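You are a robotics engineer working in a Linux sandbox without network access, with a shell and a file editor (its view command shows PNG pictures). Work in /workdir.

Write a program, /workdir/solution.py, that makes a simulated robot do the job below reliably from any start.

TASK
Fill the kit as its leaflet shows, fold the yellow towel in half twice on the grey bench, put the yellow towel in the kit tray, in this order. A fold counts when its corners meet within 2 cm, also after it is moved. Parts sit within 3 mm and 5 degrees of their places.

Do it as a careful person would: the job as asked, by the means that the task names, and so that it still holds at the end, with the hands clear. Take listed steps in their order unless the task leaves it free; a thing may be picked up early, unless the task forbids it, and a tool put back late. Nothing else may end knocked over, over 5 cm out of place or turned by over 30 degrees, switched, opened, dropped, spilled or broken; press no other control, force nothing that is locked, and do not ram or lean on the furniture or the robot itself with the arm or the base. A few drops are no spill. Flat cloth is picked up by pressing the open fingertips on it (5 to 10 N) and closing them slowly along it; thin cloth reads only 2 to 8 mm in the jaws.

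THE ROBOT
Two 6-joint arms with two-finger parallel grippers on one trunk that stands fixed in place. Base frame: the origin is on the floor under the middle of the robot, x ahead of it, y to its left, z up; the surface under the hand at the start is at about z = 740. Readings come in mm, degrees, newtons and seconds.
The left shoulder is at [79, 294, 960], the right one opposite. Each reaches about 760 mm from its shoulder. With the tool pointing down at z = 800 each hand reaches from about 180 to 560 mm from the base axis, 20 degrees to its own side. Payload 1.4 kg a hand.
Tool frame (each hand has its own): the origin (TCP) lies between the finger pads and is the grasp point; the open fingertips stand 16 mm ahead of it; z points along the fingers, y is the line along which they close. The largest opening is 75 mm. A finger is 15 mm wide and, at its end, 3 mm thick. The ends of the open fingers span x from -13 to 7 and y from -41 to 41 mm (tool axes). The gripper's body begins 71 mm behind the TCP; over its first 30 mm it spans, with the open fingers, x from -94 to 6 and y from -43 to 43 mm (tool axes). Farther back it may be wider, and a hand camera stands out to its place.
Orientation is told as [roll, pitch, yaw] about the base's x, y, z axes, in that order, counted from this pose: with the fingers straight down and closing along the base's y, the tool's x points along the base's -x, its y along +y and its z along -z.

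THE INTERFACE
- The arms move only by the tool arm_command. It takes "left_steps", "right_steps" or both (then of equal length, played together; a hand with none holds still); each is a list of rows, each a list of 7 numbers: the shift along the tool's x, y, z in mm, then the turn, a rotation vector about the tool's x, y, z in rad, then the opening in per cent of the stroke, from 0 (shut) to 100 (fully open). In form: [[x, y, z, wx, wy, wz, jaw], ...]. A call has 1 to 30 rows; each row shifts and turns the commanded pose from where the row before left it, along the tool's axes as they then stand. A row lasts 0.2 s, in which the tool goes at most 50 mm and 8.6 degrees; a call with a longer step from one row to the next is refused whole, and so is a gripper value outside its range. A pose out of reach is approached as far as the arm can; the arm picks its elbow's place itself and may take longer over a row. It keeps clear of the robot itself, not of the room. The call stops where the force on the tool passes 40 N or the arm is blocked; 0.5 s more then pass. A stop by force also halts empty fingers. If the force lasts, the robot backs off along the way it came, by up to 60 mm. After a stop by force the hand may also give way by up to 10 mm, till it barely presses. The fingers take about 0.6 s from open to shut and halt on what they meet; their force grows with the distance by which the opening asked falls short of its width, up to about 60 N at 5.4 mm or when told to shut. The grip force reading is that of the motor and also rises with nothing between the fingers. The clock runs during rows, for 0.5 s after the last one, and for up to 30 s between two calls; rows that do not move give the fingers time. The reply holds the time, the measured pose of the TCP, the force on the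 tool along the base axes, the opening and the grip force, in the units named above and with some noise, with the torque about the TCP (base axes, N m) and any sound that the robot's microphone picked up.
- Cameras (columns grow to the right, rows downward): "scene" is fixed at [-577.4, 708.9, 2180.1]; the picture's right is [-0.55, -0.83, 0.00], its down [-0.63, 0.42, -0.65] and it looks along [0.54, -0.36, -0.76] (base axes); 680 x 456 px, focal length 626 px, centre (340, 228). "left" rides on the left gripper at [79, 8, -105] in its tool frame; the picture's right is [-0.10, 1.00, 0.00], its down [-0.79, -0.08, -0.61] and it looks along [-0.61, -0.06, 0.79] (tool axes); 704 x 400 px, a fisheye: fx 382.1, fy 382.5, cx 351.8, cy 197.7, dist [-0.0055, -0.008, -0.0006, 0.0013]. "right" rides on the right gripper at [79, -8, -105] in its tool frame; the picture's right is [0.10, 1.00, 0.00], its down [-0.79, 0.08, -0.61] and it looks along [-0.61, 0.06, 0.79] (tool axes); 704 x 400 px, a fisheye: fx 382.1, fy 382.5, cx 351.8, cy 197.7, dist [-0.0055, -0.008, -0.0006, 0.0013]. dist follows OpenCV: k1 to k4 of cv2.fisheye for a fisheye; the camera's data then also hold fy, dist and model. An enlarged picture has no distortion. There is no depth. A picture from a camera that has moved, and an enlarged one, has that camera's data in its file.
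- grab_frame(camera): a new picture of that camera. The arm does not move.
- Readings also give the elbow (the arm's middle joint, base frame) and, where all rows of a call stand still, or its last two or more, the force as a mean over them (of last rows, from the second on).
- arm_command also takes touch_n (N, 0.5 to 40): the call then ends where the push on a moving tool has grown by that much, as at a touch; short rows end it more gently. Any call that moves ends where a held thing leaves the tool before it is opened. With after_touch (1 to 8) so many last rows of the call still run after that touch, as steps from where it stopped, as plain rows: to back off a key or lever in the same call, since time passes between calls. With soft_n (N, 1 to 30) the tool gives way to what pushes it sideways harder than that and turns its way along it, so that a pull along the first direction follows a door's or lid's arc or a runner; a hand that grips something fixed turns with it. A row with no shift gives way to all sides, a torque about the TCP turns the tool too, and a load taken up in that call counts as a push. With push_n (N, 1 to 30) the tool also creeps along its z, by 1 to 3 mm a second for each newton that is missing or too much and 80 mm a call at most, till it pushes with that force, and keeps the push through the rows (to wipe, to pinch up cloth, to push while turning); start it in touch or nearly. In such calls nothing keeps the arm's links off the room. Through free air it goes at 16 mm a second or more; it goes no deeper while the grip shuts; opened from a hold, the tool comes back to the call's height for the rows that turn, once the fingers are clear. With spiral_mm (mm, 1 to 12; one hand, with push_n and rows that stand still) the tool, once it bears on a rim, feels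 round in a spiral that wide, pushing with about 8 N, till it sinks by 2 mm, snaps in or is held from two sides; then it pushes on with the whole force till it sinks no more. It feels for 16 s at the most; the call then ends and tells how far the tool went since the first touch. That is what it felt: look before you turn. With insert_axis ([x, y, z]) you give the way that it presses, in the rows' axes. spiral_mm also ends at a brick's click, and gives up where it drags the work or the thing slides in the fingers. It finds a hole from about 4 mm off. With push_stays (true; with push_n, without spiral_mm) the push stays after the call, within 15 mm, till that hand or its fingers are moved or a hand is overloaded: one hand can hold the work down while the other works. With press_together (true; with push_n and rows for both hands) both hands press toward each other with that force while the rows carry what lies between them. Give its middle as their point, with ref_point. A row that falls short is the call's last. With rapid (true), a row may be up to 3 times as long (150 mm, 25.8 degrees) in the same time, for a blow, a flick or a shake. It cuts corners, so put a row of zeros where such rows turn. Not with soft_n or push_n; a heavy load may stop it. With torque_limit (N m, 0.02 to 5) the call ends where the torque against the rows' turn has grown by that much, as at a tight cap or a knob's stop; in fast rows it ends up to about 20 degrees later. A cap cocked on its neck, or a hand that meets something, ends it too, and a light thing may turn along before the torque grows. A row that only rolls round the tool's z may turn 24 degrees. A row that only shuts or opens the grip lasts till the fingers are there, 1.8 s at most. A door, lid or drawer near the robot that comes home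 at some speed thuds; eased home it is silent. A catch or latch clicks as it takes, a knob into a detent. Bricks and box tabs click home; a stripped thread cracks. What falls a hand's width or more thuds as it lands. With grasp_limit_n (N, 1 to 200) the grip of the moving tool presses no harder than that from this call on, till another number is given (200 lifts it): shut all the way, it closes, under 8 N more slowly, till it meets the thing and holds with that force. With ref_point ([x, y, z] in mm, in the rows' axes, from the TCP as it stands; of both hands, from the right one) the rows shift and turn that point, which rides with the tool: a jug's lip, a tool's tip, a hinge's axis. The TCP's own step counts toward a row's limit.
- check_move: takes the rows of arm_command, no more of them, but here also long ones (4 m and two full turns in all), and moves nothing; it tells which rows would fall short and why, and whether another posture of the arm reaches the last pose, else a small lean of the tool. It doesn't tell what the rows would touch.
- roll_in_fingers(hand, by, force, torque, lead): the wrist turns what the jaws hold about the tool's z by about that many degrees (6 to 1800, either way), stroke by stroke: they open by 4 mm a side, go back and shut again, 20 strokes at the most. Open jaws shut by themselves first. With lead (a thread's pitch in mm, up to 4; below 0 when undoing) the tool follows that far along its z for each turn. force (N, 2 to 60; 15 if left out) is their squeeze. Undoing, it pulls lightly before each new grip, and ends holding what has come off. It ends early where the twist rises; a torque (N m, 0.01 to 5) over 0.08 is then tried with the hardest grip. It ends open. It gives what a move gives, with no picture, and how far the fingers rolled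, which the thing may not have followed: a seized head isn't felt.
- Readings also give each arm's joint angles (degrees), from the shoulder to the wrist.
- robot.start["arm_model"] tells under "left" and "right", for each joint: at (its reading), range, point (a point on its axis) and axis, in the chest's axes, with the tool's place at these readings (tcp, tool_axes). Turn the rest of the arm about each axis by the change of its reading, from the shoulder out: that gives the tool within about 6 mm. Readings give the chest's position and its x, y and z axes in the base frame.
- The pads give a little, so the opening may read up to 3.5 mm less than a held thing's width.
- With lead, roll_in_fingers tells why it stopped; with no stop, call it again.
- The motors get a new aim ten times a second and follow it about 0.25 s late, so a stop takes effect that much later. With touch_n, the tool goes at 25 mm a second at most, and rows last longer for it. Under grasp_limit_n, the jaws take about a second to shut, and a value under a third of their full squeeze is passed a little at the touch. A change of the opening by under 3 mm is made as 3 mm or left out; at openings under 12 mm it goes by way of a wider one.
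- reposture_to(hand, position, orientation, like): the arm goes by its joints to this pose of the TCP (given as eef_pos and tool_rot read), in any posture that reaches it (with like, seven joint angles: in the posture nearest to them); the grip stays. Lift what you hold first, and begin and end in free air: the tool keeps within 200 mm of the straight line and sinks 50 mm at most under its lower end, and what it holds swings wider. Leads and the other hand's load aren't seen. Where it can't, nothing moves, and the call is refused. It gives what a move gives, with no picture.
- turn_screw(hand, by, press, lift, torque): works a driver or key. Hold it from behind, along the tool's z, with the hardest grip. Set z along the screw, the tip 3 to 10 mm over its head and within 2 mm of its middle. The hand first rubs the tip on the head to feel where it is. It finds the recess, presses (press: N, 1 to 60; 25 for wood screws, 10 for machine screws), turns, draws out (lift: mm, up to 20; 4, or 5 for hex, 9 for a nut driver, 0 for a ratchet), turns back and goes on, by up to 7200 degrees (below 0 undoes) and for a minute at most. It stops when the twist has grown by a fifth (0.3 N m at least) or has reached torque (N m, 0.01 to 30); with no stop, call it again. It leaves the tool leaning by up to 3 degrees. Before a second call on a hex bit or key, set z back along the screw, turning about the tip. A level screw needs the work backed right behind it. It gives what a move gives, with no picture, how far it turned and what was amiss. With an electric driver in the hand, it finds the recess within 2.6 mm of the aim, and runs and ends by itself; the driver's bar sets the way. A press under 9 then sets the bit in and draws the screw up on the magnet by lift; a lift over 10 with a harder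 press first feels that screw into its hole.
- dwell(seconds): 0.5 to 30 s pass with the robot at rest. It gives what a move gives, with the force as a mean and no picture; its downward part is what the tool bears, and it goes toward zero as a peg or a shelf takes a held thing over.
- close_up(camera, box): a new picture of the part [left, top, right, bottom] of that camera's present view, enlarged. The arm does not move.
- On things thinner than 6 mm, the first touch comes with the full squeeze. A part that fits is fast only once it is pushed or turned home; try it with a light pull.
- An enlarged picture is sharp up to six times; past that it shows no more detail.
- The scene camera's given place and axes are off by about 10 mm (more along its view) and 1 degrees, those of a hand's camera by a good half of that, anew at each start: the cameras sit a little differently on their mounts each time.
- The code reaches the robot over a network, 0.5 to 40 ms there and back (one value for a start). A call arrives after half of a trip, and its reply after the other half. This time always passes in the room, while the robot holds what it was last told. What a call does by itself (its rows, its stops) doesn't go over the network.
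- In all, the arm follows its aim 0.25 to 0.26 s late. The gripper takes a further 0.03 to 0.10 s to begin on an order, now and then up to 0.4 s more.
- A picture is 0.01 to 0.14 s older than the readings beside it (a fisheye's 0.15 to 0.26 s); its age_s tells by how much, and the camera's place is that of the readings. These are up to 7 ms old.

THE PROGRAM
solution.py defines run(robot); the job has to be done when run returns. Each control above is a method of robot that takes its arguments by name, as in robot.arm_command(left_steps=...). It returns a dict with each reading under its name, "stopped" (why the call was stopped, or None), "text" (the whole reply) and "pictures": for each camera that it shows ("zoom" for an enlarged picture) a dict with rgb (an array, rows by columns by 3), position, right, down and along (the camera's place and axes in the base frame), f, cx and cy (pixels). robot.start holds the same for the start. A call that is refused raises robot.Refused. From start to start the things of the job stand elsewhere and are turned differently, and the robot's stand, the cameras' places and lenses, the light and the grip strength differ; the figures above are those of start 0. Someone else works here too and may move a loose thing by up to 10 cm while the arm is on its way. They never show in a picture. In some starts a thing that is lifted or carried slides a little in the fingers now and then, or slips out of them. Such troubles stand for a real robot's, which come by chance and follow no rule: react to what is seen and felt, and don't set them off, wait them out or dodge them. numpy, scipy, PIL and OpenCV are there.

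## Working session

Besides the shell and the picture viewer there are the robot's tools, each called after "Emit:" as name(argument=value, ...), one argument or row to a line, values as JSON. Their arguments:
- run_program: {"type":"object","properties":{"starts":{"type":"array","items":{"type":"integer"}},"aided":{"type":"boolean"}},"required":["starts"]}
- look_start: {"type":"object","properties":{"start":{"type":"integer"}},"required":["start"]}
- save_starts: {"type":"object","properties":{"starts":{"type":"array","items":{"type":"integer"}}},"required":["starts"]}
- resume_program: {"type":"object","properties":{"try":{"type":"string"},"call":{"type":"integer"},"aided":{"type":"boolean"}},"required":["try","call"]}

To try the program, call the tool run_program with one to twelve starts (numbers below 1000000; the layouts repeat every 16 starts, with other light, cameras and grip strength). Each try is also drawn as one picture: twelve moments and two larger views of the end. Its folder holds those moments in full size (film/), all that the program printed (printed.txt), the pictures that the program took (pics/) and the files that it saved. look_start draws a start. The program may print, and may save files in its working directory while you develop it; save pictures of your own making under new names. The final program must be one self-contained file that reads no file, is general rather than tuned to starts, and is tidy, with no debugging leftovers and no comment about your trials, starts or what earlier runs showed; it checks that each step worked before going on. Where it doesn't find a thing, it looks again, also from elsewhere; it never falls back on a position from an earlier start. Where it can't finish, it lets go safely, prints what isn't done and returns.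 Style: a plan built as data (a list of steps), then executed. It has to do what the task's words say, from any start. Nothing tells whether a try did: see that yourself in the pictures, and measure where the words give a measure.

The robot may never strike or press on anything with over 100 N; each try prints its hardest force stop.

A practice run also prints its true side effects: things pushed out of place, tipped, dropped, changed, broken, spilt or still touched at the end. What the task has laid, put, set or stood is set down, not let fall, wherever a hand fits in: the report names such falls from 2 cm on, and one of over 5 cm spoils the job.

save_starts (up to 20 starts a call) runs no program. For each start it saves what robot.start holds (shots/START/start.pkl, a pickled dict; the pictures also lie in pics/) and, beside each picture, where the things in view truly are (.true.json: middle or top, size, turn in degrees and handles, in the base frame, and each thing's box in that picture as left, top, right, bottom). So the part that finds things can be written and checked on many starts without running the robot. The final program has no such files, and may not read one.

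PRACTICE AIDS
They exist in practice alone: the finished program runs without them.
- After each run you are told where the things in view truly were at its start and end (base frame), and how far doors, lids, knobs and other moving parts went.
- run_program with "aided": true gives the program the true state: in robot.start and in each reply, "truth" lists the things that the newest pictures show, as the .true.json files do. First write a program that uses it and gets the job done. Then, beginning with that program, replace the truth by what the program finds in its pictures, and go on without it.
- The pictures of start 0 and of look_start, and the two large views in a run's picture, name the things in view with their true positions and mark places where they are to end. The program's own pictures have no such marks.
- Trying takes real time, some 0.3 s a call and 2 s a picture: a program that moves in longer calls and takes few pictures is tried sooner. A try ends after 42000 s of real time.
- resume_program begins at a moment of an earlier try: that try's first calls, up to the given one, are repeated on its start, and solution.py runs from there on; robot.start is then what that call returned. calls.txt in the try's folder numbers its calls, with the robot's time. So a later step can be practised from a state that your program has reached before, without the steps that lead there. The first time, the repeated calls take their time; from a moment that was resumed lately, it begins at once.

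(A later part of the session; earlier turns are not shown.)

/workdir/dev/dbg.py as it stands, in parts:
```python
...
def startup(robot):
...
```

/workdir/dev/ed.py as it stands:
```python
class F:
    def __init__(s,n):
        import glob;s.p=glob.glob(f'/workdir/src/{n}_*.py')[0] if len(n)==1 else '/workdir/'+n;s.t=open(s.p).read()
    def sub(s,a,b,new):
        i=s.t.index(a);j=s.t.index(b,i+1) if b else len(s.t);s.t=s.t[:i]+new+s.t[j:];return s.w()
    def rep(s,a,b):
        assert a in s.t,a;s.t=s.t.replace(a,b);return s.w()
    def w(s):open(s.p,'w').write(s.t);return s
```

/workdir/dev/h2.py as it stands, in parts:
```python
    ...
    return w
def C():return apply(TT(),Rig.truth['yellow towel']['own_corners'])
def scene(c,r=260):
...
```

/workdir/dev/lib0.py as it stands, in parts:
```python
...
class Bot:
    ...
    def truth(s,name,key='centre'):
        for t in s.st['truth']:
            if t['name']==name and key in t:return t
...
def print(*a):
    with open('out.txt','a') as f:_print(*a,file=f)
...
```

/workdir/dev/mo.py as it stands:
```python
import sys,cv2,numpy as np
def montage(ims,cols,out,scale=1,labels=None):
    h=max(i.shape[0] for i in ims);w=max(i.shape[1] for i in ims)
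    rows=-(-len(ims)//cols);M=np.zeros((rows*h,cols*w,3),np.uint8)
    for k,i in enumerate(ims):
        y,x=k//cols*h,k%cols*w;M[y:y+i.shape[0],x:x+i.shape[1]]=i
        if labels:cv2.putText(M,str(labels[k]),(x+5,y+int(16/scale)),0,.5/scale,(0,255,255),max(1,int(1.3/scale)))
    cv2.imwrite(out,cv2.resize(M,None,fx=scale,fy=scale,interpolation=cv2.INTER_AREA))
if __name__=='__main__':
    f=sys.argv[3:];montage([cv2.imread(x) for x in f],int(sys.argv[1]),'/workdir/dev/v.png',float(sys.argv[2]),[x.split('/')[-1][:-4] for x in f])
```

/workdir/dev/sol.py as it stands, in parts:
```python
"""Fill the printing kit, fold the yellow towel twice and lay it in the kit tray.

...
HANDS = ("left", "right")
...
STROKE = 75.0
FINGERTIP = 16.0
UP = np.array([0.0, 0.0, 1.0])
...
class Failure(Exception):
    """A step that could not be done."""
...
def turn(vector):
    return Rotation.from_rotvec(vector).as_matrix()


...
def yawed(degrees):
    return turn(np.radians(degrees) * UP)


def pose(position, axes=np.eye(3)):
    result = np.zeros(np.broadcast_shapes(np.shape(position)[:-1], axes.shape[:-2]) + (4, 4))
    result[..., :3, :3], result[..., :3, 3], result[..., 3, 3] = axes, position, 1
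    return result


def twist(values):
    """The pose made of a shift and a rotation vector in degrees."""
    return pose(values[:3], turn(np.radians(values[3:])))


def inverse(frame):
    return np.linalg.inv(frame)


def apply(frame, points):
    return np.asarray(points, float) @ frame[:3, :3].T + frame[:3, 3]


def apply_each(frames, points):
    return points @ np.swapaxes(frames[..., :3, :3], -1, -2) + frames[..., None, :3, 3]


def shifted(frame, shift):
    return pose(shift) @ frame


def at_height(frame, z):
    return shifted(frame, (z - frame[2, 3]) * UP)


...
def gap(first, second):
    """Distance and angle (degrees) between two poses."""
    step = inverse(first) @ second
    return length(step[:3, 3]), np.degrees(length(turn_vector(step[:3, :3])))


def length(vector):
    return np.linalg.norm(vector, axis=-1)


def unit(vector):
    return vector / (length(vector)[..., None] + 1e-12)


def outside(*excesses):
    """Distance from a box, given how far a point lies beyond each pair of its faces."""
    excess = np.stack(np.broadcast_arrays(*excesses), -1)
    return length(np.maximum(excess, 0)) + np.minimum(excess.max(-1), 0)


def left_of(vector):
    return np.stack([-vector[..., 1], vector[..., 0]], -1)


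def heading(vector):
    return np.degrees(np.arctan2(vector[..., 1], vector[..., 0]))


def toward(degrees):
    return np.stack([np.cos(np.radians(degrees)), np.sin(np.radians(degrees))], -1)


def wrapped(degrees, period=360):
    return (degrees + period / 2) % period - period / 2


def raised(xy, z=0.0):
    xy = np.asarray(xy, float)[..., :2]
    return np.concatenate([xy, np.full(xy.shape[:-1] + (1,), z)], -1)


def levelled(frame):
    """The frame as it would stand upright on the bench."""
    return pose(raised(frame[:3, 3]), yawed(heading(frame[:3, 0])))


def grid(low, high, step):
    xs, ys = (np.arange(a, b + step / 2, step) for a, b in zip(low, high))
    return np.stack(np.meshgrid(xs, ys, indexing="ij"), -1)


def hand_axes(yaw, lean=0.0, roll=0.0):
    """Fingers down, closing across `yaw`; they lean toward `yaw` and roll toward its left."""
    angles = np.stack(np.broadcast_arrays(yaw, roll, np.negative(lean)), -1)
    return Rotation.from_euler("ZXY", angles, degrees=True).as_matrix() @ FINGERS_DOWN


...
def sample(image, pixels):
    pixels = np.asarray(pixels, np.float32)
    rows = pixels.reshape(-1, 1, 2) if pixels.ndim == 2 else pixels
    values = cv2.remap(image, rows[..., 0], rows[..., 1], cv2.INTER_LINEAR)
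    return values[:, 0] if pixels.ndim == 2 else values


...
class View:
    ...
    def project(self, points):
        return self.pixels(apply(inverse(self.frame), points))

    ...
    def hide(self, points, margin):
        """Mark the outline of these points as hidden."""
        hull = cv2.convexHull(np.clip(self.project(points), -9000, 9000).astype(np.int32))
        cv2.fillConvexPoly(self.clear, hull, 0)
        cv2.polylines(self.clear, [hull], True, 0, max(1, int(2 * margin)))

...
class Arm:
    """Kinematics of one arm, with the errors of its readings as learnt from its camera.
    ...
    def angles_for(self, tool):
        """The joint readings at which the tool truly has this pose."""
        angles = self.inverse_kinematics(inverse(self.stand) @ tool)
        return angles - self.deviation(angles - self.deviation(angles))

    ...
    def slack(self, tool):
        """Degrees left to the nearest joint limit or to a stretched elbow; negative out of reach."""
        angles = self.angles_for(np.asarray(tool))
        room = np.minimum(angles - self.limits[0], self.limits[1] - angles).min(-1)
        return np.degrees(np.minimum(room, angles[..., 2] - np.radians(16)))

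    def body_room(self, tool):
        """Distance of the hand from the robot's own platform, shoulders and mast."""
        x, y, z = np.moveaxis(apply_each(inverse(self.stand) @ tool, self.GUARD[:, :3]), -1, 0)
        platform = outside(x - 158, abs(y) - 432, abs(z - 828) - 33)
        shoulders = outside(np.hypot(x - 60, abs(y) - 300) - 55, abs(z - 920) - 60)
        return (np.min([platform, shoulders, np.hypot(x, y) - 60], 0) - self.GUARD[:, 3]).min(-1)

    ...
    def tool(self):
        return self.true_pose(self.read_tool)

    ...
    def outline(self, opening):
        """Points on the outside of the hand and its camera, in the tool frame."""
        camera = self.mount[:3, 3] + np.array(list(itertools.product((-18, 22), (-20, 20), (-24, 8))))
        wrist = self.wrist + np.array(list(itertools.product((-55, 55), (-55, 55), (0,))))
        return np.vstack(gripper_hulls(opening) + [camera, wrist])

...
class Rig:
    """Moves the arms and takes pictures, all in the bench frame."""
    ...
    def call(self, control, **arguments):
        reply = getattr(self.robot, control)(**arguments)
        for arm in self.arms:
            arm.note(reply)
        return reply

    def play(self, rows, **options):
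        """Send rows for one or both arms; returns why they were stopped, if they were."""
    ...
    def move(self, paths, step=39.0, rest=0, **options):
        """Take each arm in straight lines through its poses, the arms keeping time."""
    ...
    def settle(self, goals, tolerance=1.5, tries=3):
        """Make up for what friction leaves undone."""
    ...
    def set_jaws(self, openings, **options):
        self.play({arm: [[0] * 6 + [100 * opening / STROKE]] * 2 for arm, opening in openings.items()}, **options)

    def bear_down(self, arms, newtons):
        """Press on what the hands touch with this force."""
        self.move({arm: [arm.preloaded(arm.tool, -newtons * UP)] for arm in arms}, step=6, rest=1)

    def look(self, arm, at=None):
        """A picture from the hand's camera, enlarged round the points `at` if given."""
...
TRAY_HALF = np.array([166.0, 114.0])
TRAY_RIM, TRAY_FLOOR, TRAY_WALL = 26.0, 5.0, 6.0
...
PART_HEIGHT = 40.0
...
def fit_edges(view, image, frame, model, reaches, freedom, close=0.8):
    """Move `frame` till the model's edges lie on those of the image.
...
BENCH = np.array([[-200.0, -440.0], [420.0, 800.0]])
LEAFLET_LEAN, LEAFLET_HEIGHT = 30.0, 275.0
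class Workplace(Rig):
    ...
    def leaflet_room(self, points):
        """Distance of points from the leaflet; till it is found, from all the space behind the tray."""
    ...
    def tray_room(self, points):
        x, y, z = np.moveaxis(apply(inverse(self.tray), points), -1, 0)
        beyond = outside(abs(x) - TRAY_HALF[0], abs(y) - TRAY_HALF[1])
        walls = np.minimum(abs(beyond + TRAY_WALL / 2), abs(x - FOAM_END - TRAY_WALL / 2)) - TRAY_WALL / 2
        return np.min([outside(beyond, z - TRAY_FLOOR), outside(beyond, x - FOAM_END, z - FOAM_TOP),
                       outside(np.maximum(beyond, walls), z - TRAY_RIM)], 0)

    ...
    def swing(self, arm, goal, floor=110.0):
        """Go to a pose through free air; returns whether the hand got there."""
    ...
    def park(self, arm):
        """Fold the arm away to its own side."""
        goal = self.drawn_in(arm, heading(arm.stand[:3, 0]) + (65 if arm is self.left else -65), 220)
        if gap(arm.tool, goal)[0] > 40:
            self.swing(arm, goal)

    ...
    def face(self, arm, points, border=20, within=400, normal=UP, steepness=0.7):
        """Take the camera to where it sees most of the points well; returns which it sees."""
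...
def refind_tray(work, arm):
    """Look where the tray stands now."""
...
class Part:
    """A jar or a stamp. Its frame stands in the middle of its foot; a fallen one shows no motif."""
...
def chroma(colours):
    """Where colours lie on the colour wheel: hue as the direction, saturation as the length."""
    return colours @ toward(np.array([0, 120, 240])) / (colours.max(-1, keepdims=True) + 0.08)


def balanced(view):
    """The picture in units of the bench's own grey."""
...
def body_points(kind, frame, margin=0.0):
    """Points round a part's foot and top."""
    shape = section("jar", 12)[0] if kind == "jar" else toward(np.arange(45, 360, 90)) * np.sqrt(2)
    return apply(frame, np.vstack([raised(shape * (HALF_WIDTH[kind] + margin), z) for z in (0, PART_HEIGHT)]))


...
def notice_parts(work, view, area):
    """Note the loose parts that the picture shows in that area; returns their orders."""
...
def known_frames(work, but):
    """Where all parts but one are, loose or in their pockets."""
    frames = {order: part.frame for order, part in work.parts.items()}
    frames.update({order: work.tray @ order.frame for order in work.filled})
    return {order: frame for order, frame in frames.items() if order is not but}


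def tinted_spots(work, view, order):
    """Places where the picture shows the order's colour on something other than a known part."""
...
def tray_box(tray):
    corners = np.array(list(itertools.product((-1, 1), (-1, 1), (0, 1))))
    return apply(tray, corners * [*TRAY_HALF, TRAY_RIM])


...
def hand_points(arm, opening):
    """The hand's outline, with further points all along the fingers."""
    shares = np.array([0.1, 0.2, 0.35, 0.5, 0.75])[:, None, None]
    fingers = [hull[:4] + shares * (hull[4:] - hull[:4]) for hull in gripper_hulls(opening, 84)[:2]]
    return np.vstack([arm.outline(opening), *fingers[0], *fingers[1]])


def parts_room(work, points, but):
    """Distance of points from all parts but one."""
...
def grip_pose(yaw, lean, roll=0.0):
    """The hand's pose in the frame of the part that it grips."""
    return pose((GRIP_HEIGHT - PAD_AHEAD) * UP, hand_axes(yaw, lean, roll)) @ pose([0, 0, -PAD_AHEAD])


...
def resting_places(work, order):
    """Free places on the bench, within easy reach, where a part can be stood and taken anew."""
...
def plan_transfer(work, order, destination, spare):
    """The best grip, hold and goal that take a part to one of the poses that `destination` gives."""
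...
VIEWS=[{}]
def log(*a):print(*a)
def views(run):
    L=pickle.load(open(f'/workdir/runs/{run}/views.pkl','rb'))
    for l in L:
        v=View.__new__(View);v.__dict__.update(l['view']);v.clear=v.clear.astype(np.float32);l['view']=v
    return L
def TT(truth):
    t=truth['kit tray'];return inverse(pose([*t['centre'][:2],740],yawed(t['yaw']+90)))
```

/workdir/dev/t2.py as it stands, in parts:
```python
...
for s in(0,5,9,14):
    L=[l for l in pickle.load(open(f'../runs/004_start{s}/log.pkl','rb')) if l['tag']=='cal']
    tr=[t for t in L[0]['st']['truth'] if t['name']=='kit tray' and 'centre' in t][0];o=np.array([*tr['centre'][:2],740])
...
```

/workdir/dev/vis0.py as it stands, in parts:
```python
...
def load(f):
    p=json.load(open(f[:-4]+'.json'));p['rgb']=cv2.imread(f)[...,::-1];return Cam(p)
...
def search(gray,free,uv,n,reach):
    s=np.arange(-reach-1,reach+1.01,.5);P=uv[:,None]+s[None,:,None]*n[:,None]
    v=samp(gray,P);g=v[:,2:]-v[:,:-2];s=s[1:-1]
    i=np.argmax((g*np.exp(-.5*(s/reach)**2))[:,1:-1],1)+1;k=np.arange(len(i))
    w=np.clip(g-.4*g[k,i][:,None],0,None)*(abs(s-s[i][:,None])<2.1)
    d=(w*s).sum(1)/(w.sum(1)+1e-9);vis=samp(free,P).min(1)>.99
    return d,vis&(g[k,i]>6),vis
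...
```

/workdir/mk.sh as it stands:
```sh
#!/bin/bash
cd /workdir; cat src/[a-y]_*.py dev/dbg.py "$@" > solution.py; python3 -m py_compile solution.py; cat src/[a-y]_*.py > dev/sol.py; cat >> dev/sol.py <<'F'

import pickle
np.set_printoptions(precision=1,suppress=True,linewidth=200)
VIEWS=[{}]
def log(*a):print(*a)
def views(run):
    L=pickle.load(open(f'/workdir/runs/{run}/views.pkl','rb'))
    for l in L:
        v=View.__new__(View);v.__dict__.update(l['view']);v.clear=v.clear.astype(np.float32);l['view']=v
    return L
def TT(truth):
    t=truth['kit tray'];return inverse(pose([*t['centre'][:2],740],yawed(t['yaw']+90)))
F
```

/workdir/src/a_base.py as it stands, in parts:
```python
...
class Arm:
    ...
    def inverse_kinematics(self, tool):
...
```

```bash
cd /workdir/dev; python3 - <<'E'
from ed import F
F('d').rep('''            frame, fitting, _ = fit_edges(view, 100 * logarithm''','''            close = 0.8 + 0.6 * view.focal[0] / length(view.eye - guess[:3, 3] - PART_HEIGHT * UP)
            frame, fitting, _ = fit_edges(view, 100 * logarithm''').rep('(kind == "stamp")], 1.2)','(kind == "stamp")], close)')
F('c').rep("        self.filled = set()\n","        self.filled = set()\n        self.towel = None\n")
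E
cd ..; cat > src/g_towel.py <<'E'


# ---------------------------------------------------------------- seeing the towel

TOWEL_SIDE = 320.0
CELL = 2.0


class Shape:
    """The towel's outline on the bench: points a cell apart, running anticlockwise."""

    def __init__(self, mask, origin):
        contours = cv2.findContours(np.uint8(mask), cv2.RETR_EXTERNAL, cv2.CHAIN_APPROX_NONE)[0]
        contour = max(contours, key=cv2.contourArea)
        points = ndimage.gaussian_filter1d(origin + CELL * contour[:, 0, ::-1], 1.2, 0, mode="wrap")
        run = np.cumsum(length(points - np.roll(points, 1, 0)))
        self.points = np.stack([np.interp(np.arange(0, run[-1], CELL), run, axis, period=run[-1])
                                for axis in points.T], 1)
        self.area = cv2.contourArea(contour) * CELL ** 2

    def depth(self, point):
        """How far a point lies inside the outline."""
        return cv2.pointPolygonTest(np.float32(self.points), tuple(map(float, point[:2])), True)

    def corners(self):
        """The outline's corners: the place of each, its angle and the heading that halves it."""
        def chord(first, last):
            return np.roll(self.points, -last, 0) - np.roll(self.points, -first, 0)

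        bend = wrapped(heading(chord(0, 14)) - heading(chord(-14, 0)))
        angle = 180 - wrapped(heading(chord(3, 24)) - heading(chord(-24, -3)))
        peaks = np.flatnonzero((bend > 28) & (bend == ndimage.maximum_filter1d(bend, 25, mode="wrap")))
        return [(self.points[k], angle[k], heading(chord(3, 24))[k] + angle[k] / 2) for k in peaks]

    def rectangle(self):
        """The rectangle along the outline's sides: its frame, its size and how far the outline strays from it."""
        middle, size, yaw = cv2.minAreaRect(np.float32(self.points))

        def strays(values):
            x, y, _ = apply(inverse(pose(raised(values[:2]), yawed(values[2]))), raised(self.points)).T
            return outside(abs(x) - values[3] / 2, abs(y) - values[4] / 2)

        size = size if round((yaw - wrapped(yaw, 90)) / 90) % 2 == 0 else size[::-1]
        best = least_squares(strays, [*middle, wrapped(yaw, 90), *size], loss="cauchy", f_scale=2.0).x
        return pose(raised(best[:2]), yawed(best[2])), best[3:], abs(strays(best)).max()


def local_mean(values, mask, spread):
    weights = cv2.GaussianBlur(np.float32(mask), (0, 0), spread / CELL)
    return cv2.GaussianBlur(np.float32(values * mask), (0, 0), spread / CELL) / (weights + 1e-9)


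def towel_cells(work, view, cells):
    """Which cells of the bench this picture shows, and which of them the towel covers."""
    view.hide(tray_box(work.tray), 3)
    for order, frame in known_frames(work, None).items():
        view.hide(body_points(order.kind, frame, 3), 2)
    pixels = view.project(cells)
    colours = sample(balanced(view), pixels)
    seen = (sample(view.clear, pixels) > 0.99) & (unit(view.eye - cells)[..., 2] > 0.55)
    seen &= work.leaflet_room(cells) > 4
    dyed = cv2.morphologyEx(np.uint8(seen & (length(chroma(colours)) > 0.42)), cv2.MORPH_OPEN, np.ones((2, 2))) > 0
    away = ndimage.distance_transform_edt(~dyed) * CELL
    red = colours[..., 0]
    cloth, bench = local_mean(red, dyed, 16), local_mean(red, seen & (away > 12), 20)
    white = seen & (away < 22) & (red > np.maximum((cloth + bench) / 2, 1.15 * bench))
    return seen, dyed | white


def see_towel(work, expected):
    """Look at the towel from above, starting at the expected points, till all its outline is seen."""
    work.park(work.right)
    work.left.jaw = 0
    cells = raised(grid(*BENCH + [[4], [-4]], CELL))
    open_bench = (work.leaflet_room(cells) > 12) & (work.tray_room(cells) > 20)
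    covered, bare = np.zeros((2, *cells.shape[:2]), bool)
    wanted, mask = raised(expected), covered
    work.set_jaws({work.left: 0})
    for _ in range(8):
        wanted = wanted[work.random.permutation(len(wanted))[:80]]
        if not work.face(work.left, wanted, border=14, within=650, steepness=0.72).any() and mask.any():
            break
        work.tag = 'towel'
        seen, cloth = towel_cells(work, work.look(work.left), cells)
        covered, bare = covered | cloth, bare | seen & ~cloth
        mask = ndimage.binary_fill_holes(ndimage.binary_closing(covered & ~bare, iterations=2))
        labels, count = ndimage.label(ndimage.binary_opening(mask, iterations=2))
        sizes = np.bincount(labels.ravel(), minlength=2)[1:] * CELL ** 2
        mask = (labels == np.argmax(sizes) + 1) & (sizes.max() > 2500)
        unknown = open_bench & ~covered & ~bare
        if mask.any():
            away = ndimage.distance_transform_edt(~mask) * CELL
            if (unknown & ~mask & (away < 7)).sum() < 10:
                break
            unknown &= away < 70
        wanted = cells[unknown]
    if not mask.any():
        raise Failure("the towel is nowhere to be seen")
    work.towel = Shape(mask, cells[0, 0, :2])
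    VIEWS[-1].update(shape=work.towel.points)
    return work.towel
E
cat > src/h_cloth.py <<'E'


# ---------------------------------------------------------------- handling cloth

PINCH_FORCE = 7.0
NUDGES = turn(np.radians(sorted(itertools.product(range(-72, 73, 8), repeat=3), key=np.linalg.norm)))


def tip_pose(place, axes):
    """The hand's pose with the lowest edge of its fingertips at this place."""
    drop = np.minimum(axes[..., 2, 0] * 7, axes[..., 2, 0] * -13)
    return pose(place - FINGERTIP * axes[..., 2] - drop[..., None] * UP, axes)


def hand_room(work, arm, tools, opening=20.0):
    """How freely the hand can take each pose; negative where it cannot."""
    room = np.minimum(arm.slack(tools) - 2, arm.body_room(tools) - 8)
    shape = hand_points(arm, opening)
    points, margin = apply_each(tools[room > 0], shape), np.where(shape[:, 2] > -20, -10, 8)
    rooms = [points[..., 2] - margin, work.leaflet_room(points) - 10, work.tray_room(points) - margin / 2,
             parts_room(work, points, None) - 4]
    room[room > 0] = np.minimum(room[room > 0], np.min(rooms, (0, 2), initial=10))
    return room


def eased(work, arm, tool):
    """The pose nearest to this one that the hand can take with its fingertips in the same place."""
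    for count in (1, 300, len(NUDGES)):
        tools = pose(apply(tool, FINGERTIP * UP), NUDGES[:count] @ tool[:3, :3]) @ pose(-FINGERTIP * UP)
        room = hand_room(work, arm, tools)
        if (room > 0).any():
            return tools[np.argmax(room > 0)]
    return tools[np.argmax(room)]


def pinch_choices(work, arm, place, axis, play):
    """Poses for a pinch at this place that closes within `play` degrees of the heading `axis`, with merits."""
    side, slew, lean = (values.ravel() for values in
                        np.meshgrid([-90, 90], np.arange(-play, play + 1, 10), np.arange(-21, 55, 3)))
    tools = tip_pose(place, hand_axes(axis + side + slew, lean))
    room = np.minimum(hand_room(work, arm, tools, 55), arm.slack(shifted(tools, 40 * UP)))
    merit = np.minimum(room, 6) - 0.12 * abs(lean) - 0.2 * abs(slew) - 1.5 * abs(arm.angles_for(tools)[:, 5])
    return tools[room > 0], merit[room > 0]


def plan_pinch(work, spots, play=0):
    """The best poses for pinches at one or two spots (a place and a closing heading each), or None."""
    best, most = None, -np.inf
    for arms in itertools.permutations(work.arms, len(spots)):
        tools, merits = zip(*(pinch_choices(work, arm, *spot, play) for arm, spot in zip(arms, spots)))
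        merit = merits[0]
        if len(spots) == 2:
            first, second = (apply_each(poses, Arm.GUARD[:, :3]) for poses in tools)
            apart = length(first[:, None, :, None] - second[:, None]) - np.add.outer(*[Arm.GUARD[:, 3]] * 2)
            crossed = unit(spots[0][0] - spots[1][0]) @ unit(arms[0].shoulder - arms[1].shoulder) < -0.3
            merit = np.where((apart.min((2, 3)) > -10) & ~crossed, np.add.outer(*merits), -np.inf)
        if merit.size and merit.max() > most:
            picks = np.unravel_index(np.argmax(merit), merit.shape)
            best, most = {arm: poses[k] for arm, poses, k in zip(arms, tools, picks)}, merit.max()
    return best


def has_cloth(arm):
    return arm.width > 0.6


def pinch(work, tools, opening):
    """Press the open fingertips on the cloth and gather it; returns whether every hand has got some."""
    for arm in work.arms:
        if arm not in tools or arm is work.left and len(tools) == 2 and 0:
            work.park(arm)
    for arm in work.arms:
        if arm in tools:
            arm.jaw = opening
            aside = 45 * unit((arm.shoulder - tools[arm][:3, 3]) * [1, 1, 0]) * (len(tools) - 1)
            work.swing(arm, eased(work, arm, shifted(tools[arm], aside + 70 * UP)), 120)
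    work.move({arm: [shifted(tool, 55 * UP), shifted(tool, 12 * UP)] for arm, tool in tools.items()}, step=20, rest=1)
    work.move({arm: [shifted(tool, UP)] for arm, tool in tools.items()}, step=6)
    work.bear_down(tools, PINCH_FORCE)
    say(work, 'pressed', {a: apply(a.tool, 16 * UP) - apply(t, 16 * UP) for a, t in tools.items()})
    close_jaws(work, tools, np.linspace(opening, 20, 7)[1:])
    work.bear_down(tools, 0)
    close_jaws(work, tools, [14, 8, 0, 0])
    say(work, 'shut')
    return all(map(has_cloth, tools))


def close_jaws(work, arms, openings):
    work.play({arm: [[0] * 6 + [100 * opening / STROKE] for opening in openings] for arm in arms}, grasp_limit_n=200)


class Hanger:
    """The hands that hold the cloth, moved as one rigid bar.

    The bar's frame lies midway between the fingertips, with y along the bar; the cloth trails along x.
    """

    def __init__(self, work, arms, trailing):
        tips = [apply(arm.tool, FINGERTIP * UP) for arm in arms]
        if len(tips) == 2:
            trailing += wrapped(heading(tips[0] - tips[1]) + 90 - trailing, 180)
        self.work = work
        self.frame = pose(raised(np.mean(tips, 0)), yawed(trailing))
        self.hands = {arm: inverse(self.frame) @ arm.tool for arm in arms}

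    @property
    def place(self):
        return self.frame[:2, 3]

    @property
    def loaded(self):
        return all(map(has_cloth, self.hands))

    def go(self, frames, step=25.0, rest=0):
        """Carry the bar through these frames; after a stop it goes on from where it has got to."""
        paths = {arm: [eased(self.work, arm, frame @ hand) for frame in frames] for arm, hand in self.hands.items()}
        for _ in range(3):
            if not self.work.move(paths, step, rest):
                break
            reached = np.argmin(sum(length((np.array(path) - arm.tool)[:, :3, 3]) for arm, path in paths.items()))
            paths = {arm: path[reached:] for arm, path in paths.items()}
        self.frame = frames[-1]

    def widen(self, distance):
        self.hands = {arm: shifted(hand, [0, np.sign(apply(hand, FINGERTIP * UP)[1]) * distance / 2, 0])
                      for arm, hand in self.hands.items()}

    def tighten(self):
        """Draw the hands apart till the cloth holds them back; returns how far apart they are then."""
        for _ in range(10):
            self.widen(24)
            self.go([self.frame], 6, 1)
            asked, span = (length(np.subtract(*(apply(tool, FINGERTIP * UP) for tool in tools)))
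                           for tools in (self.hands.values(), [arm.tool for arm in self.hands]))
            if asked - span > 11 or not self.loaded:
                break
        log('taut', asked, span)
        self.widen(span - asked - 3)
        return span

    def lay(self, end, hang, run_up=np.inf):
        """Lay the cloth, which hangs that far down, on what is under the frame `end`, and let go there."""
        stations = [(min(1.07 * hang + 25, run_up), hang + 25, 0), (min(1.07 * hang, run_up - 15), 0.97 * hang, 0),
                    (0.8 * hang, 0.8 * hang, 0), (0.47 * hang, 0.47 * hang + 5, 10), (20, 28, 30), (0, 10, 35)]
        frames = [end @ twist([x, 0, z, 0, -tilt, 0]) for x, z, tilt in stations]
        self.go(frames[:1], rest=3)
        say(self.work, 'hung')
        self.go(frames[1:], rest=1)
        held = self.loaded
        self.work.set_jaws({arm: 22 for arm in self.hands})
        self.go([end @ twist([-28, 0, 50, 0, -35, 0]), end @ twist([-28, 0, 90, 0, -20, 0])], 15)
        say(self.work, 'laid')
        return held
E
cat > src/i_fold.py <<'E'


# ---------------------------------------------------------------- folding the towel

def folding_place(work):
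    """The middle of the stretch of bench that both hands reach best."""
    between = (work.left.shoulder + work.right.shoulder)[:2] / 2
    near = max(BENCH[0, 0] + 25, between[0] + 205)
    return np.array([near + TOWEL_SIDE / 2, max(between[1], 50)])


def slide_tray(work, goal):
    """Take the tray by its side wall and slide it to this pose."""
    arm, wall = work.right, np.array([-15, TRAY_WALL / 2 - TRAY_HALF[1], 11])
    work.park(work.left)
    for _ in range(4):
        refind_tray(work, arm)
        distance, angle = gap(work.tray, goal)
        if distance < 12 and angle < 5:
            return
        leans = np.arange(-20, 45, 4)
        grips = tip_pose(wall, hand_axes(0, leans))
        room = np.min([hand_room(work, arm, tray @ grips, 30) for tray in (work.tray, goal)], 0)
        grip = grips[np.argmax(np.minimum(room, 1) - 0.01 * abs(leans))]
        arm.jaw = 30
        work.swing(arm, shifted(work.tray @ grip, 35 * UP))
        work.move({arm: [work.tray @ grip]}, step=10)
        work.set_jaws({arm: 0}, grasp_limit_n=40)
        if arm.width > TRAY_WALL / 3:
            work.move({arm: [goal @ grip]}, step=12, rest=1)
            work.settle({arm: goal @ grip}, 4)
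            work.bear_down([arm], 0)
            work.tray = levelled(arm.tool @ inverse(grip))
        work.set_jaws({arm: 30})
        work.move({arm: [shifted(arm.tool, 50 * UP)]}, step=15)
    raise Failure("the tray would not slide")


def make_room(work):
    """Slide the tray to the right, out of the way of the towel."""
    y = np.clip(folding_place(work)[1] - 400, BENCH[0, 1] + TRAY_HALF[1] + 25, 0)
    slide_tray(work, pose([0, y, 0]))


def corner_doubt(corner):
    """How unlike one of the towel's own corners this corner of its outline is."""
    return abs(corner[1] - 88) / (15 if corner[1] > 88 else 30)


def trail_out(work):
    """Lift the towel by one corner and trail it out across the bench."""
    middle = folding_place(work)
    for place, _, inward in sorted(work.towel.corners(), key=lambda c: corner_doubt(c) + work.random.uniform()):
        tools = plan_pinch(work, [(raised(place + 16 * toward(inward)), inward)], 40)
        if tools:
            break
    else:
        raise Failure("no corner of the towel can be reached")
    log('trail', place, inward, [a.hand for a in tools])
    pinch(work, tools, 50)
    hanger = Hanger(work, tools, 90)
    hanger.go([at_height(hanger.frame, 150)])
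    end = pose(raised(middle + [-40, -110]), yawed(90))
    hanger.lay(end, 1.3 * TOWEL_SIDE)
    see_towel(work, apply(end, raised(grid([-20, -130], [460, 130], 30)).reshape(-1, 3)))


def hang_out(work, tools):
    """Lift the towel by two spots of its rim, stretch it and lay it down toward the robot."""
    middle = folding_place(work)
    pinch(work, tools, 50)
    hanger = Hanger(work, tools, 0)
    hanger.go([at_height(hanger.frame, 120), pose(raised(middle + [60, 0], TOWEL_SIDE + 30))])
    if hanger.loaded:
        hanger.tighten()
    end = pose(raised(middle + [15 - TOWEL_SIDE / 2, 0]))
    hanger.lay(end, TOWEL_SIDE - 25, work.leaflet_room(end[:3, 3]) / np.cos(np.radians(LEAFLET_LEAN)) - 15)
    see_towel(work, middle + grid([-180, -180], [180, 180], 30).reshape(-1, 2))


def edge_grips(work):
    """Pinches at the two corners of the outline that most likely span one of the towel's edges, or None."""
    shape, pairs = work.towel, []
    for first, second in itertools.permutations(shape.corners(), 2):
        span, along = length(second[0] - first[0]), unit(second[0] - first[0])
        bulge = -((shape.points - first[0]) @ left_of(along)).min()
        doubt = (min(corner_doubt(first), 3) + min(corner_doubt(second), 3)
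                 + abs(span - TOWEL_SIDE + 8) / 30 + bulge / 20)
        if span > 0.7 * TOWEL_SIDE:
            places = [first[0] + 24 * along + 14 * left_of(along), second[0] - 24 * along + 14 * left_of(along)]
            pairs.append((doubt, [(raised(place), heading(along) + 90) for place in places]))
    for doubt, spots in sorted(pairs, key=lambda pair: pair[0]):
        tools = plan_pinch(work, spots, 30) if doubt < 8 else None
        log('pair', doubt, spots, tools is not None)
        if tools:
            return tools
    return None


def is_flat(shape):
    _, size, stray = shape.rectangle()
    log('shape', round(shape.area / TOWEL_SIDE ** 2, 2), size, stray, [(c[0].round(), round(c[1])) for c in shape.corners()])
    return size.min() > 0.93 * TOWEL_SIDE and stray < 16


def find_towel(work):
    see_towel(work, grid([-170, 170], [150, 550], 30).reshape(-1, 2))


def spread_once(work):
    if is_flat(work.towel):
        return
    tools = edge_grips(work) if work.towel.area > 0.36 * TOWEL_SIDE ** 2 or length(np.ptp(work.towel.points, axis=0)) > 400 else None
    if tools:
        hang_out(work, tools)
    else:
        trail_out(work)
E
cat >> dev/dbg.py <<'E'
def C():return apply(Rig.T0,Rig.truth['yellow towel']['own_corners']).round().astype(int) if 'yellow towel' in Rig.truth else np.zeros(0)
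def say(w,t,extra=None):log(t,*[(a.width,round(apply(a.tool,[0,0,16])[2])) for a in w.arms],C().tolist() if extra is None else list(extra.values()))
def _key(r):return '/workdir/dev/cp/%.1f_%.0f_%.0f.pkl'%(r['clock'],*[np.round(sum(r[h+'_eef_pos'])/5) for h in HANDS])
def checkpoint(w,k,name):
    r=w.call('dwell',seconds=.5);rb=w.robot;w.robot=None
    import io,sys
    S=dict(w=_plain(w),n=Rig.n,k=k,truth=Rig.truth,T0=getattr(Rig,'T0',None),pos=r['left_eef_pos']+r['right_eef_pos']);pickle.dump(S,open(_key(r),'wb'));pickle.dump(S,open(f'cp{Rig.n}.pkl','wb'));w.robot=rb;log('CP next',k,name,'t',r['clock'],round(time.time()-_T0))
def _plain(w):
    d=dict(w.__dict__);d.pop('last',0);d.pop('left');d.pop('right');d['arms']=[{**a.__dict__,'lens':a.lens.__dict__} for a in w.arms]
    d['orders']=[o.__dict__ for o in w.orders];d['parts']={w.orders.index(o):p.__dict__ for o,p in w.parts.items()};d['filled']=[w.orders.index(o) for o in w.filled];d['towel']=w.towel and w.towel.__dict__;return d
def _mk(c,d):o=c.__new__(c);o.__dict__.update(d);return o
def _work(d):
    w=_mk(Workplace,d);w.left,w.right=w.arms=[_mk(Arm,{**a,'lens':_mk(View,a['lens'])}) for a in d['arms']];w.orders=[_mk(Part,o) for o in d['orders']]
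    w.parts={w.orders[i]:_mk(Part,p) for i,p in d['parts'].items()};w.filled={w.orders[i] for i in d['filled']};w.towel=d['towel'] and _mk(Shape,d['towel']);return w
def restore(robot):
    import glob
    r=robot.start
    if r['clock']==0:
        Rig.truth.update({t['name']:t for t in r.get('truth') or [] if 'centre' in t})
        w=startup(robot)
        if Rig.truth:Rig.T0=TT()
        return w,0
    L=[pickle.load(open(f,'rb')) for f in glob.glob('/workdir/dev/cp/*.pkl') if abs(float(f.split('/')[-1].split('_')[0])-r['clock'])<.35]
    S=min(L,key=lambda S:length(np.subtract(S['pos'],r['left_eef_pos']+r['right_eef_pos'])));w=_work(S['w']);w.robot=robot;Rig.n=S['n'];Rig.truth.update(S['truth']);Rig.T0=S['T0'];return w,S['k']
def steps(robot,L,first=None):
    w,k=restore(robot)
    for i in range(k if first is None else first,len(L)):
        f,*a=L[i] if isinstance(L[i],tuple) else (L[i],)
        f(w,*a);checkpoint(w,i+1,f.__name__)
    return w
KIT=[find_leaflet,read_leaflet,find_parts,(fill_pockets,'jar'),(fill_pockets,'stamp'),make_room,find_towel]
E
mkdir -p dev/cp; cat > dev/m3.py <<'E'
@guarded
def run(robot):steps(robot,KIT+[spread_once]*3)
E
sed -n '/^def _mk/,/^def restore/p' dev/dbg.py | head -n -1 > /tmp/x; sed -i '$d' mk.sh; cat /tmp/x >> mk.sh; cat >> mk.sh <<'E'
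def cp(run,n):return _work(pickle.load(open(f'/workdir/runs/{run}/cp{n}.pkl','rb'))['w'])
def say(*a):pass
F
E
./mk.sh dev/m3.py
cat > dev/vs.py <<'E'
from sol import *
from mo import montage
import sys,os,re
R=sorted(os.listdir('../runs'));a=sys.argv[1];ims=[];lab=[]
for r in (R[-int(a):] if a.isdigit() else [x for x in R if re.search(a,x)]):
  G=[]
  for v in views(r):
    if v['tag']!='towel':continue
    G.append(v)
    if 'shape' not in v:continue
    P=v['shape'];c=(P.max(0)+P.min(0))/2;h=max(np.ptp(P,axis=0).max()/2+25,110);k=2*h/400
    cells=raised(c+h-k*np.stack(np.mgrid[:400,:400],-1));im=np.zeros((400,400,3),np.uint8)
    for g in G[::-1]:
      col,seen=g['view'].colours(cells);im[seen]=col[seen][:,::-1]
    px=lambda p:tuple(((c+h-p[:2])/k)[::-1].round().astype(int).tolist())
    for p in P[::2]:cv2.circle(im,px(p),0,(255,0,0),-1)
    if 'yellow towel' in v['truth']:
      T=pickle.load(open('../runs/'+r+'/'+[f for f in os.listdir('../runs/'+r) if f.startswith('cp')][0],'rb'))['T0']
      for i,p in enumerate(apply(T,v['truth']['yellow towel']['own_corners'])):cv2.circle(im,px(p),4,(255,0,255),1);cv2.putText(im,str(i),px(p),0,.5,(0,0,0),1)
    ims.append(im);lab.append(f"{r[:3]} {v['n']} x{len(G)} {c.round()}");G=[]
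s=eval('slice(%s)'%sys.argv[4]) if len(sys.argv)>4 else slice(None)
montage(ims[s],min(len(ims[s]),int(sys.argv[2])),'v.png',float(sys.argv[3]),lab[s])
E
```

```text
(no output)
```

Emit:
run_program(
  starts=[7],
  aided=true,
)

```text
start 7: the program ran to its end; ended at 740 s after 373 calls; force stops 0; side effects: none; picture: runs/045_start7/film.png
truly, at the start (base frame, mm): red plum stamp middle [451.0, -370.0, 760.0], turned 154.0 degrees; blue wave stamp middle [568.0, -199.0, 760.0], turned -55.0 degrees; green pine stamp middle [654.0, -255.0, 760.0], turned 27.0 degrees; purple iris stamp middle [410.0, -156.0, 760.0], turned -72.0 degrees; red ink jar middle [733.0, -232.0, 760.0], turned -146.0 degrees; blue ink jar middle [547.0, -281.0, 760.0], turned 126.0 degrees; green ink jar middle [435.0, -262.0, 760.0], turned 105.0 degrees; yellow towel middle [435.0, 380.0, 759.0], its own corners [[459.0, 392.0, 741.0], [424.0, 289.0, 741.0], [448.0, 324.0, 782.0], [360.0, 477.0, 741.0]], 24% lying open; grey bench top [635.0, 180.0, 740.0], turned 90.0 degrees; kit tray top [549.0, -5.0, 745.0], turned 90.0 degrees; kit tray middle [495.0, -5.0, 753.0], turned -90.0 degrees
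truly, at the end (base frame, mm): red plum stamp middle [359.0, 73.0, 765.0], turned -90.0 degrees; blue wave stamp middle [359.0, 20.0, 765.0], turned -90.0 degrees; green pine stamp middle [446.0, -314.0, 754.0], turned -180.0 degrees; purple iris stamp middle [359.0, -82.0, 765.0], turned -90.0 degrees; red ink jar middle [410.0, 60.0, 765.0], turned -145.0 degrees; blue ink jar middle [410.0, -5.0, 765.0], turned -145.0 degrees; green ink jar middle [409.0, -70.0, 765.0], turned 135.0 degrees; yellow towel middle [435.0, 380.0, 759.0], its own corners [[459.0, 392.0, 741.0], [424.0, 289.0, 741.0], [448.0, 324.0, 782.0], [360.0, 477.0, 741.0]], 24% lying open; grey bench top [635.0, 180.0, 740.0], turned 90.0 degrees; kit tray top [549.0, -5.0, 745.0], turned 90.0 degrees; kit tray middle [495.0, -5.0, 753.0], turned -90.0 degrees; kit leaflet middle [834.0, 150.0, 873.0], turned -84.0 degrees
```

```bash
cd /workdir && grep -v -E " hold |seated|plan seats|True \[0, 0, 0|'jar'" runs/045_start7/out.txt | cut -c1-170; cd dev; python3 vs.py 1 4 .9
```

```text
7: CP next 1 find_leaflet t 15.9 11
12: CP next 2 read_leaflet t 26.2 18
21: CP next 3 find_parts t 52.2 35
37:  down 1 [0.8 0.4 15.9] [-1.4 -0.3 0.4] [-1.2 -0.3 -1.5] [1.8, 1.9, 2.4, 3.7]
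55:  down 1 [-0.5 -0.3 15.7] [0.5 1.2 0.5] [-0. 0.4 -1.7] [3.7, 2.2, 5.8, 0.9]
62: take jar 2 [237.8 -225.9] False [1, -1, 2, 0, 0, 0], 0.52, 0.57
77:  down 1 [0.2 -0.9 15.2] [-0.8 -0.9 1.9] [-0.1 -0.7 -0.] [5.0, 2.2, 1.5, 0.8]
83: CP next 4 fill_pockets t 133.0 106
96:  down 1 [-0.8 0. 15.1] [0.7 -0.3 1.9] [-0.3 1.2 0.] [0.8, 1.2, 2.4, 0.6]
117:  down 1 [-0.7 -0.7 15.7] [-0.1 -0.2 0.2] [0.1 0.3 -0.3] [2.0, 1.0, 1.7, 1.5]
138:  down 1 [0.2 1.8 17.1] [0.7 -1.1 2.1] [0.2 0. 0.6] [1.6, 2.0, 3.4, 3.2]
143: plan resting_places 32.00
161: STOP stopped in row 9 right hand: the held thing left the tool; the commanded pose is now the measured one
161: RESYNC 105.89, 16.68
180: fallen [-9.6 -155.2 20.] 0.65 [-16.5, -155.7, 14.], [0.8, 0.5, 0.]
180: plan lying_places 1.99
182: take stamp 89 [-33.4 -166.3] False [0, 0, 0, 0, 0, 0], 0.69, 0.97
255: fallen [-73.1 -326. 20.] 0.69 [-73.8, -330.5, 14.], [-0.4, 0.9, 0.]
255: plan lying_places 22.00
257: take stamp 89 [-65. -348.5] False [-1, 0, 0, 0, 0, 0], 0.63, 0.93
268: take stamp 89 [-78.1 -312.3] False [4, 12, -14, 0, 0, 0], 0.22, 0.18
289: fallen [-54.4 -311.4 20.] 0.70 [-49.2, -309.4, 14.], [-1., 0., 0.]
289: plan lying_places 21.99
291: take stamp 89 [-29.2 -309.4] False [0, 0, 0, 0, 0, 0], 0.7, 0.95
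304: fallen [-50.3 -300.5 20.] 0.67 [-49.7, -308.6, 14.], [-1., 0., 0.]
304: plan lying_places 21.99
306: moved 55.74 91.28
308: take stamp 89 [-83.5 -312.3] False [2, 12, -14, 0, 0, 0], 0.18, 0.14
373: FAILURE 1 of the kit's parts could not be found
373: real time 647Traceback (most recent call last):
  File "/workdir/dev/vs.py", line 22, in <module>
    montage(ims[s],min(len(ims[s]),int(sys.argv[2])),'v.png',float(sys.argv[3]),lab[s])
    ~~~~~~~^^^^^^^^^^^^^^^^^^^^^^^^^^^^^^^^^^^^^^^^^^^^^^^^^^^^^^^^^^^^^^^^^^^^^^^^^^^^
  File "/workdir/dev/mo.py", line 3, in montage
    h=max(i.shape[0] for i in ims);w=max(i.shape[1] for i in ims)
ValueError: max() iterable argument is empty
```

View /workdir/dev/v.png

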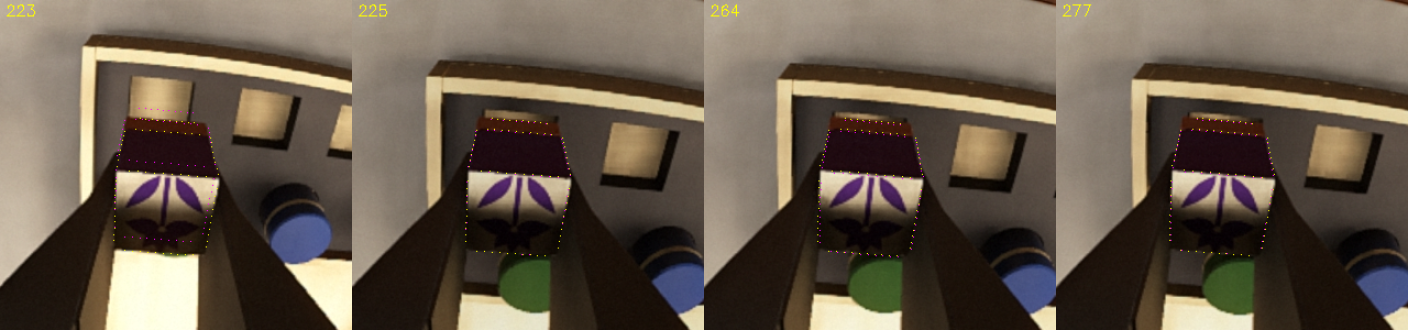

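```bash
cd /workdir/dev; cat > t9.py <<'E'
from sol import *
w=cp('045_start7',83);o=w.orders[5];w.parts={};w.filled=set(w.orders)-{o}
w.parts[o]=Part('stamp',o.tint,pose([-49.7,-308.6,14],turn([0,-np.pi/2,0]))@pose(-20*UP))
T,H,M=grips(w,o,[0],18);a=w.right
G=resting_places(w,o);low=apply_each(G[0]@inverse(H),a.outline(37))[...,2].min(-1)
L=np.degrees(np.arccos(-inverse(H)[:,2,2]));k=np.argsort(L)[:6];print(np.c_[L[k],M[k],low[k]])
t=w.parts[o].frame@grip_pose(np.array([0,180])[:,None],np.arange(-56,-35,4)).reshape(-1,4,4);p=apply_each(t,a.outline(46));print(a.slack(t),p[...,2].min(1),a.outline(46)[p[0,:,2].argmin()])
for v in [v for v in views('045_start7') if v['n']>308][:9]:
  V=v['view'];px=V.project([-49,-309,28]);ok=(px>0).all() and (px<V.size).all()
  if ok:c=chroma(balanced(V))[int(px[1]),int(px[0])];print(v['n'],v['tag'],V.clear[int(px[1]),int(px[0])],round(heading(c)),round(length(c),2),tinted_spots(w,V,o)[:,:2].round().tolist())
E
python3 t9.py
```

```text
[[ 68.  -10.8 -34.6]
 [ 68.  -12.8 -34.6]
 [ 68.   -8.8 -34.6]
 [ 68.  -10.8 -34.6]
 [ 68.  -12.8 -34.6]
 [ 68.   -8.8 -34.6]]Traceback (most recent call last):
  File "/workdir/dev/t9.py", line 7, in <module>
    t=w.parts[o].frame@grip_pose(np.array([0,180])[:,None],np.arange(-56,-35,4)).reshape(-1,4,4);p=apply_each(t,a.outline(46));print(a.slack(t),p[...,2].min(1),a.outline(46)[p[0,:,2].argmin()])
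                       ~~~~~~~~~^^^^^^^^^^^^^^^^^^^^^^^^^^^^^^^^^^^^^^^^^^^^^^^^
  File "/workdir/dev/sol.py", line 1206, in grip_pose
    return pose((GRIP_HEIGHT - PAD_AHEAD) * UP, hand_axes(yaw, lean, roll)) @ pose([0, 0, -PAD_AHEAD])
                                                ~~~~~~~~~^^^^^^^^^^^^^^^^^
  File "/workdir/dev/sol.py", line 132, in hand_axes
    return Rotation.from_euler("ZXY", angles, degrees=True).as_matrix() @ FINGERS_DOWN
           ~~~~~~~~~~~~~~~~~~~^^^^^^^^^^^^^^^^^^^^^^^^^^^^^
  File "scipy/spatial/transform/_rotation.pyx", line 1428, in scipy.spatial.transform._rotation.Rotation.from_euler
  File "scipy/spatial/transform/_rotation.pyx", line 541, in scipy.spatial.transform._rotation._format_angles
ValueError: Expected `angles` to be at most 2-dimensional with width equal to number of axes specified, got (2, 6, 3) for shape
```

```bash
cd /workdir/dev; cat > t9.py <<'E'
from sol import *
w=cp('045_start7',83);o=w.orders[5];w.parts={};w.filled=set(w.orders)-{o};a=w.right
for x in (-100,-50,20,90):
  r=[]
  for yaw in range(-180,180,30):
    F=pose([x,-308,14],yawed(yaw)@turn([0,-np.pi/2,0]))@pose(-20*UP);w.parts[o]=Part('stamp',o.tint,F)
    T,H,M=grips(w,o,[0],18);L=np.degrees(np.arccos(-inverse(H)[:,2,2]));r.append((round(L.min()),int(plan_transfer(w,o,resting_places,18) is not None)))
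  print(x,r)
for l in (-36,-40,-44,-48,48,52,56):
  p=apply(grip_pose(0,l),a.outline(36));q=apply(pose([0,0,14],hand_axes(0,np.sign(-l)*(90-abs(l))))@pose([0,0,-7]),a.outline(46));print(l,'stand',p[:,2].min().round(1),'lying',q[a.outline(46)[:,2]<-10,2].min().round(1),q[:,2].min().round(1))
E
python3 t9.py; cat > t11.py <<'E'
from sol import *
w=cp('045_start7',83);o=w.orders[5];w.parts={};w.filled=set(w.orders)-{o};a=w.right
for v in [v for v in views('045_start7') if v['n']>308][:9]:
  V=v['view'];px=V.project([-49,-309,28]);ok=(px>0).all() and (px<V.size).all()
  if ok:c=chroma(balanced(V))[int(px[1]),int(px[0])];print(v['n'],v['tag'],V.clear[int(px[1]),int(px[0])],round(heading(c)),round(length(c),2),tinted_spots(w,V,o)[:,:2].round().tolist())
E
python3 t11.py
```

```text
-100 [(84, 0), (84, 0), (68, 0), (68, 0), (68, 0), (68, 0), (68, 0), (68, 0), (68, 0), (68, 0), (68, 0), (84, 0)]
-50 [(84, 0), (84, 0), (68, 0), (68, 0), (68, 0), (68, 0), (68, 0), (68, 0), (68, 0), (68, 0), (68, 0), (84, 0)]
20 [(88, 0), (84, 0), (68, 0), (68, 0), (68, 0), (68, 0), (68, 0), (68, 0), (68, 0), (68, 0), (68, 0), (84, 0)]
90 [(104, 0), (104, 0), (84, 0), (68, 0), (68, 0), (68, 0), (68, 0), (68, 0), (68, 0), (68, 0), (84, 0), (104, 0)]
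-36 stand 14.1 lying -5.1 -5.1
-40 stand 13.7 lying 4.6 2.9
-44 stand 9.0 lying 14.4 2.7
-48 stand 1.3 lying 24.2 2.6
48 stand 17.8 lying -2.1 -2.1
52 stand 14.7 lying 5.8 -1.1
56 stand 5.0 lying 13.7 -0.7
310 hover 1.0 116 0.37 []
313 hover 1.0 118 0.37 []
317 hover 1.0 119 0.38 []
319 hover 1.0 119 0.38 []
323 hover 1.0 119 0.38 [[-56.0, -294.0]]
325 fallen 1.0 119 0.36 []
327 fallen 1.0 121 0.38 [[-60.0, -291.0], [17.0, 398.0]]
```

```bash
cd /workdir/dev; python3 - <<'E'
from ed import F
F('f').rep("points[..., 2] - margin - 3,","points[..., 2] - margin - 1,").rep("-10, 0, 5)","-10, 0, 6)").rep("36.0, 7.0, 54.0","36.0, 8.0, 54.0").rep("noticed = order in notice_parts(","noticed = not expected.fallen and order in notice_parts(")
F('d').rep("    tinted = np.uint8(view.clear * (tints @ unit(order.tint) > np.maximum(0.87 *","    paint = unit(order.tint - LABEL_TINT * (order.kind == \"stamp\"))\n    tinted = np.uint8(view.clear * (tints @ paint > np.maximum(0.93 *").rep("# Half width and height of the lines","LABEL_TINT = 0.14 * toward(40)\n# Half width and height of the lines")
E
cd ..; cat > dev/r1.py <<'E'
@guarded
def run(robot):
    w=startup(robot);a=w.right;rng=np.random.default_rng(1);D=[]
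    for p,l in (([-100,50,110],10),([-100,-250,110],0)):
        T=pose(p,hand_axes(10,l));w.swing(a,T)
        for f in (1,.5,0):
          a.FRICTION=Arm.FRICTION*f;E=[]
          for i in range(16):
            m0=a.inverse_kinematics(a.read_tool);G=shifted(T,rng.normal(0,[8,8,2,2][i%4],3));w.move({a:[G]},step=4,rest=1);m=a.inverse_kinematics(a.read_tool);D.append((m-m0,a.inverse_kinematics(a.command)-m));E.append((a.tool-G)[:3,3])
          log(f,np.mean(E,0),np.std(E,0))
    dm,E=np.degrees(D).transpose(1,0,2);log([((E[dm[:,j]>.1,j].mean()-E[dm[:,j]<-.1,j].mean())/2,E[dm[:,j]>.1,j].std()) for j in range(4)])
E
./mk.sh dev/r1.py; cd dev; python3 t9.py | head -4
```

```text
-100 [(64, 0), (64, 0), (64, 0), (44, 1), (44, 1), (44, 1), (44, 1), (44, 1), (44, 1), (44, 1), (64, 0), (64, 0)]
-50 [(72, 0), (64, 0), (64, 0), (44, 1), (44, 1), (44, 1), (44, 1), (44, 1), (44, 1), (44, 1), (64, 0), (64, 0)]
20 [(88, 0), (80, 0), (64, 0), (44, 1), (44, 1), (44, 1), (44, 1), (44, 1), (44, 1), (44, 1), (64, 0), (84, 0)]
90 [(104, 0), (104, 0), (84, 0), (44, 1), (44, 1), (44, 1), (44, 1), (44, 1), (44, 1), (44, 1), (84, 0), (104, 0)]
```

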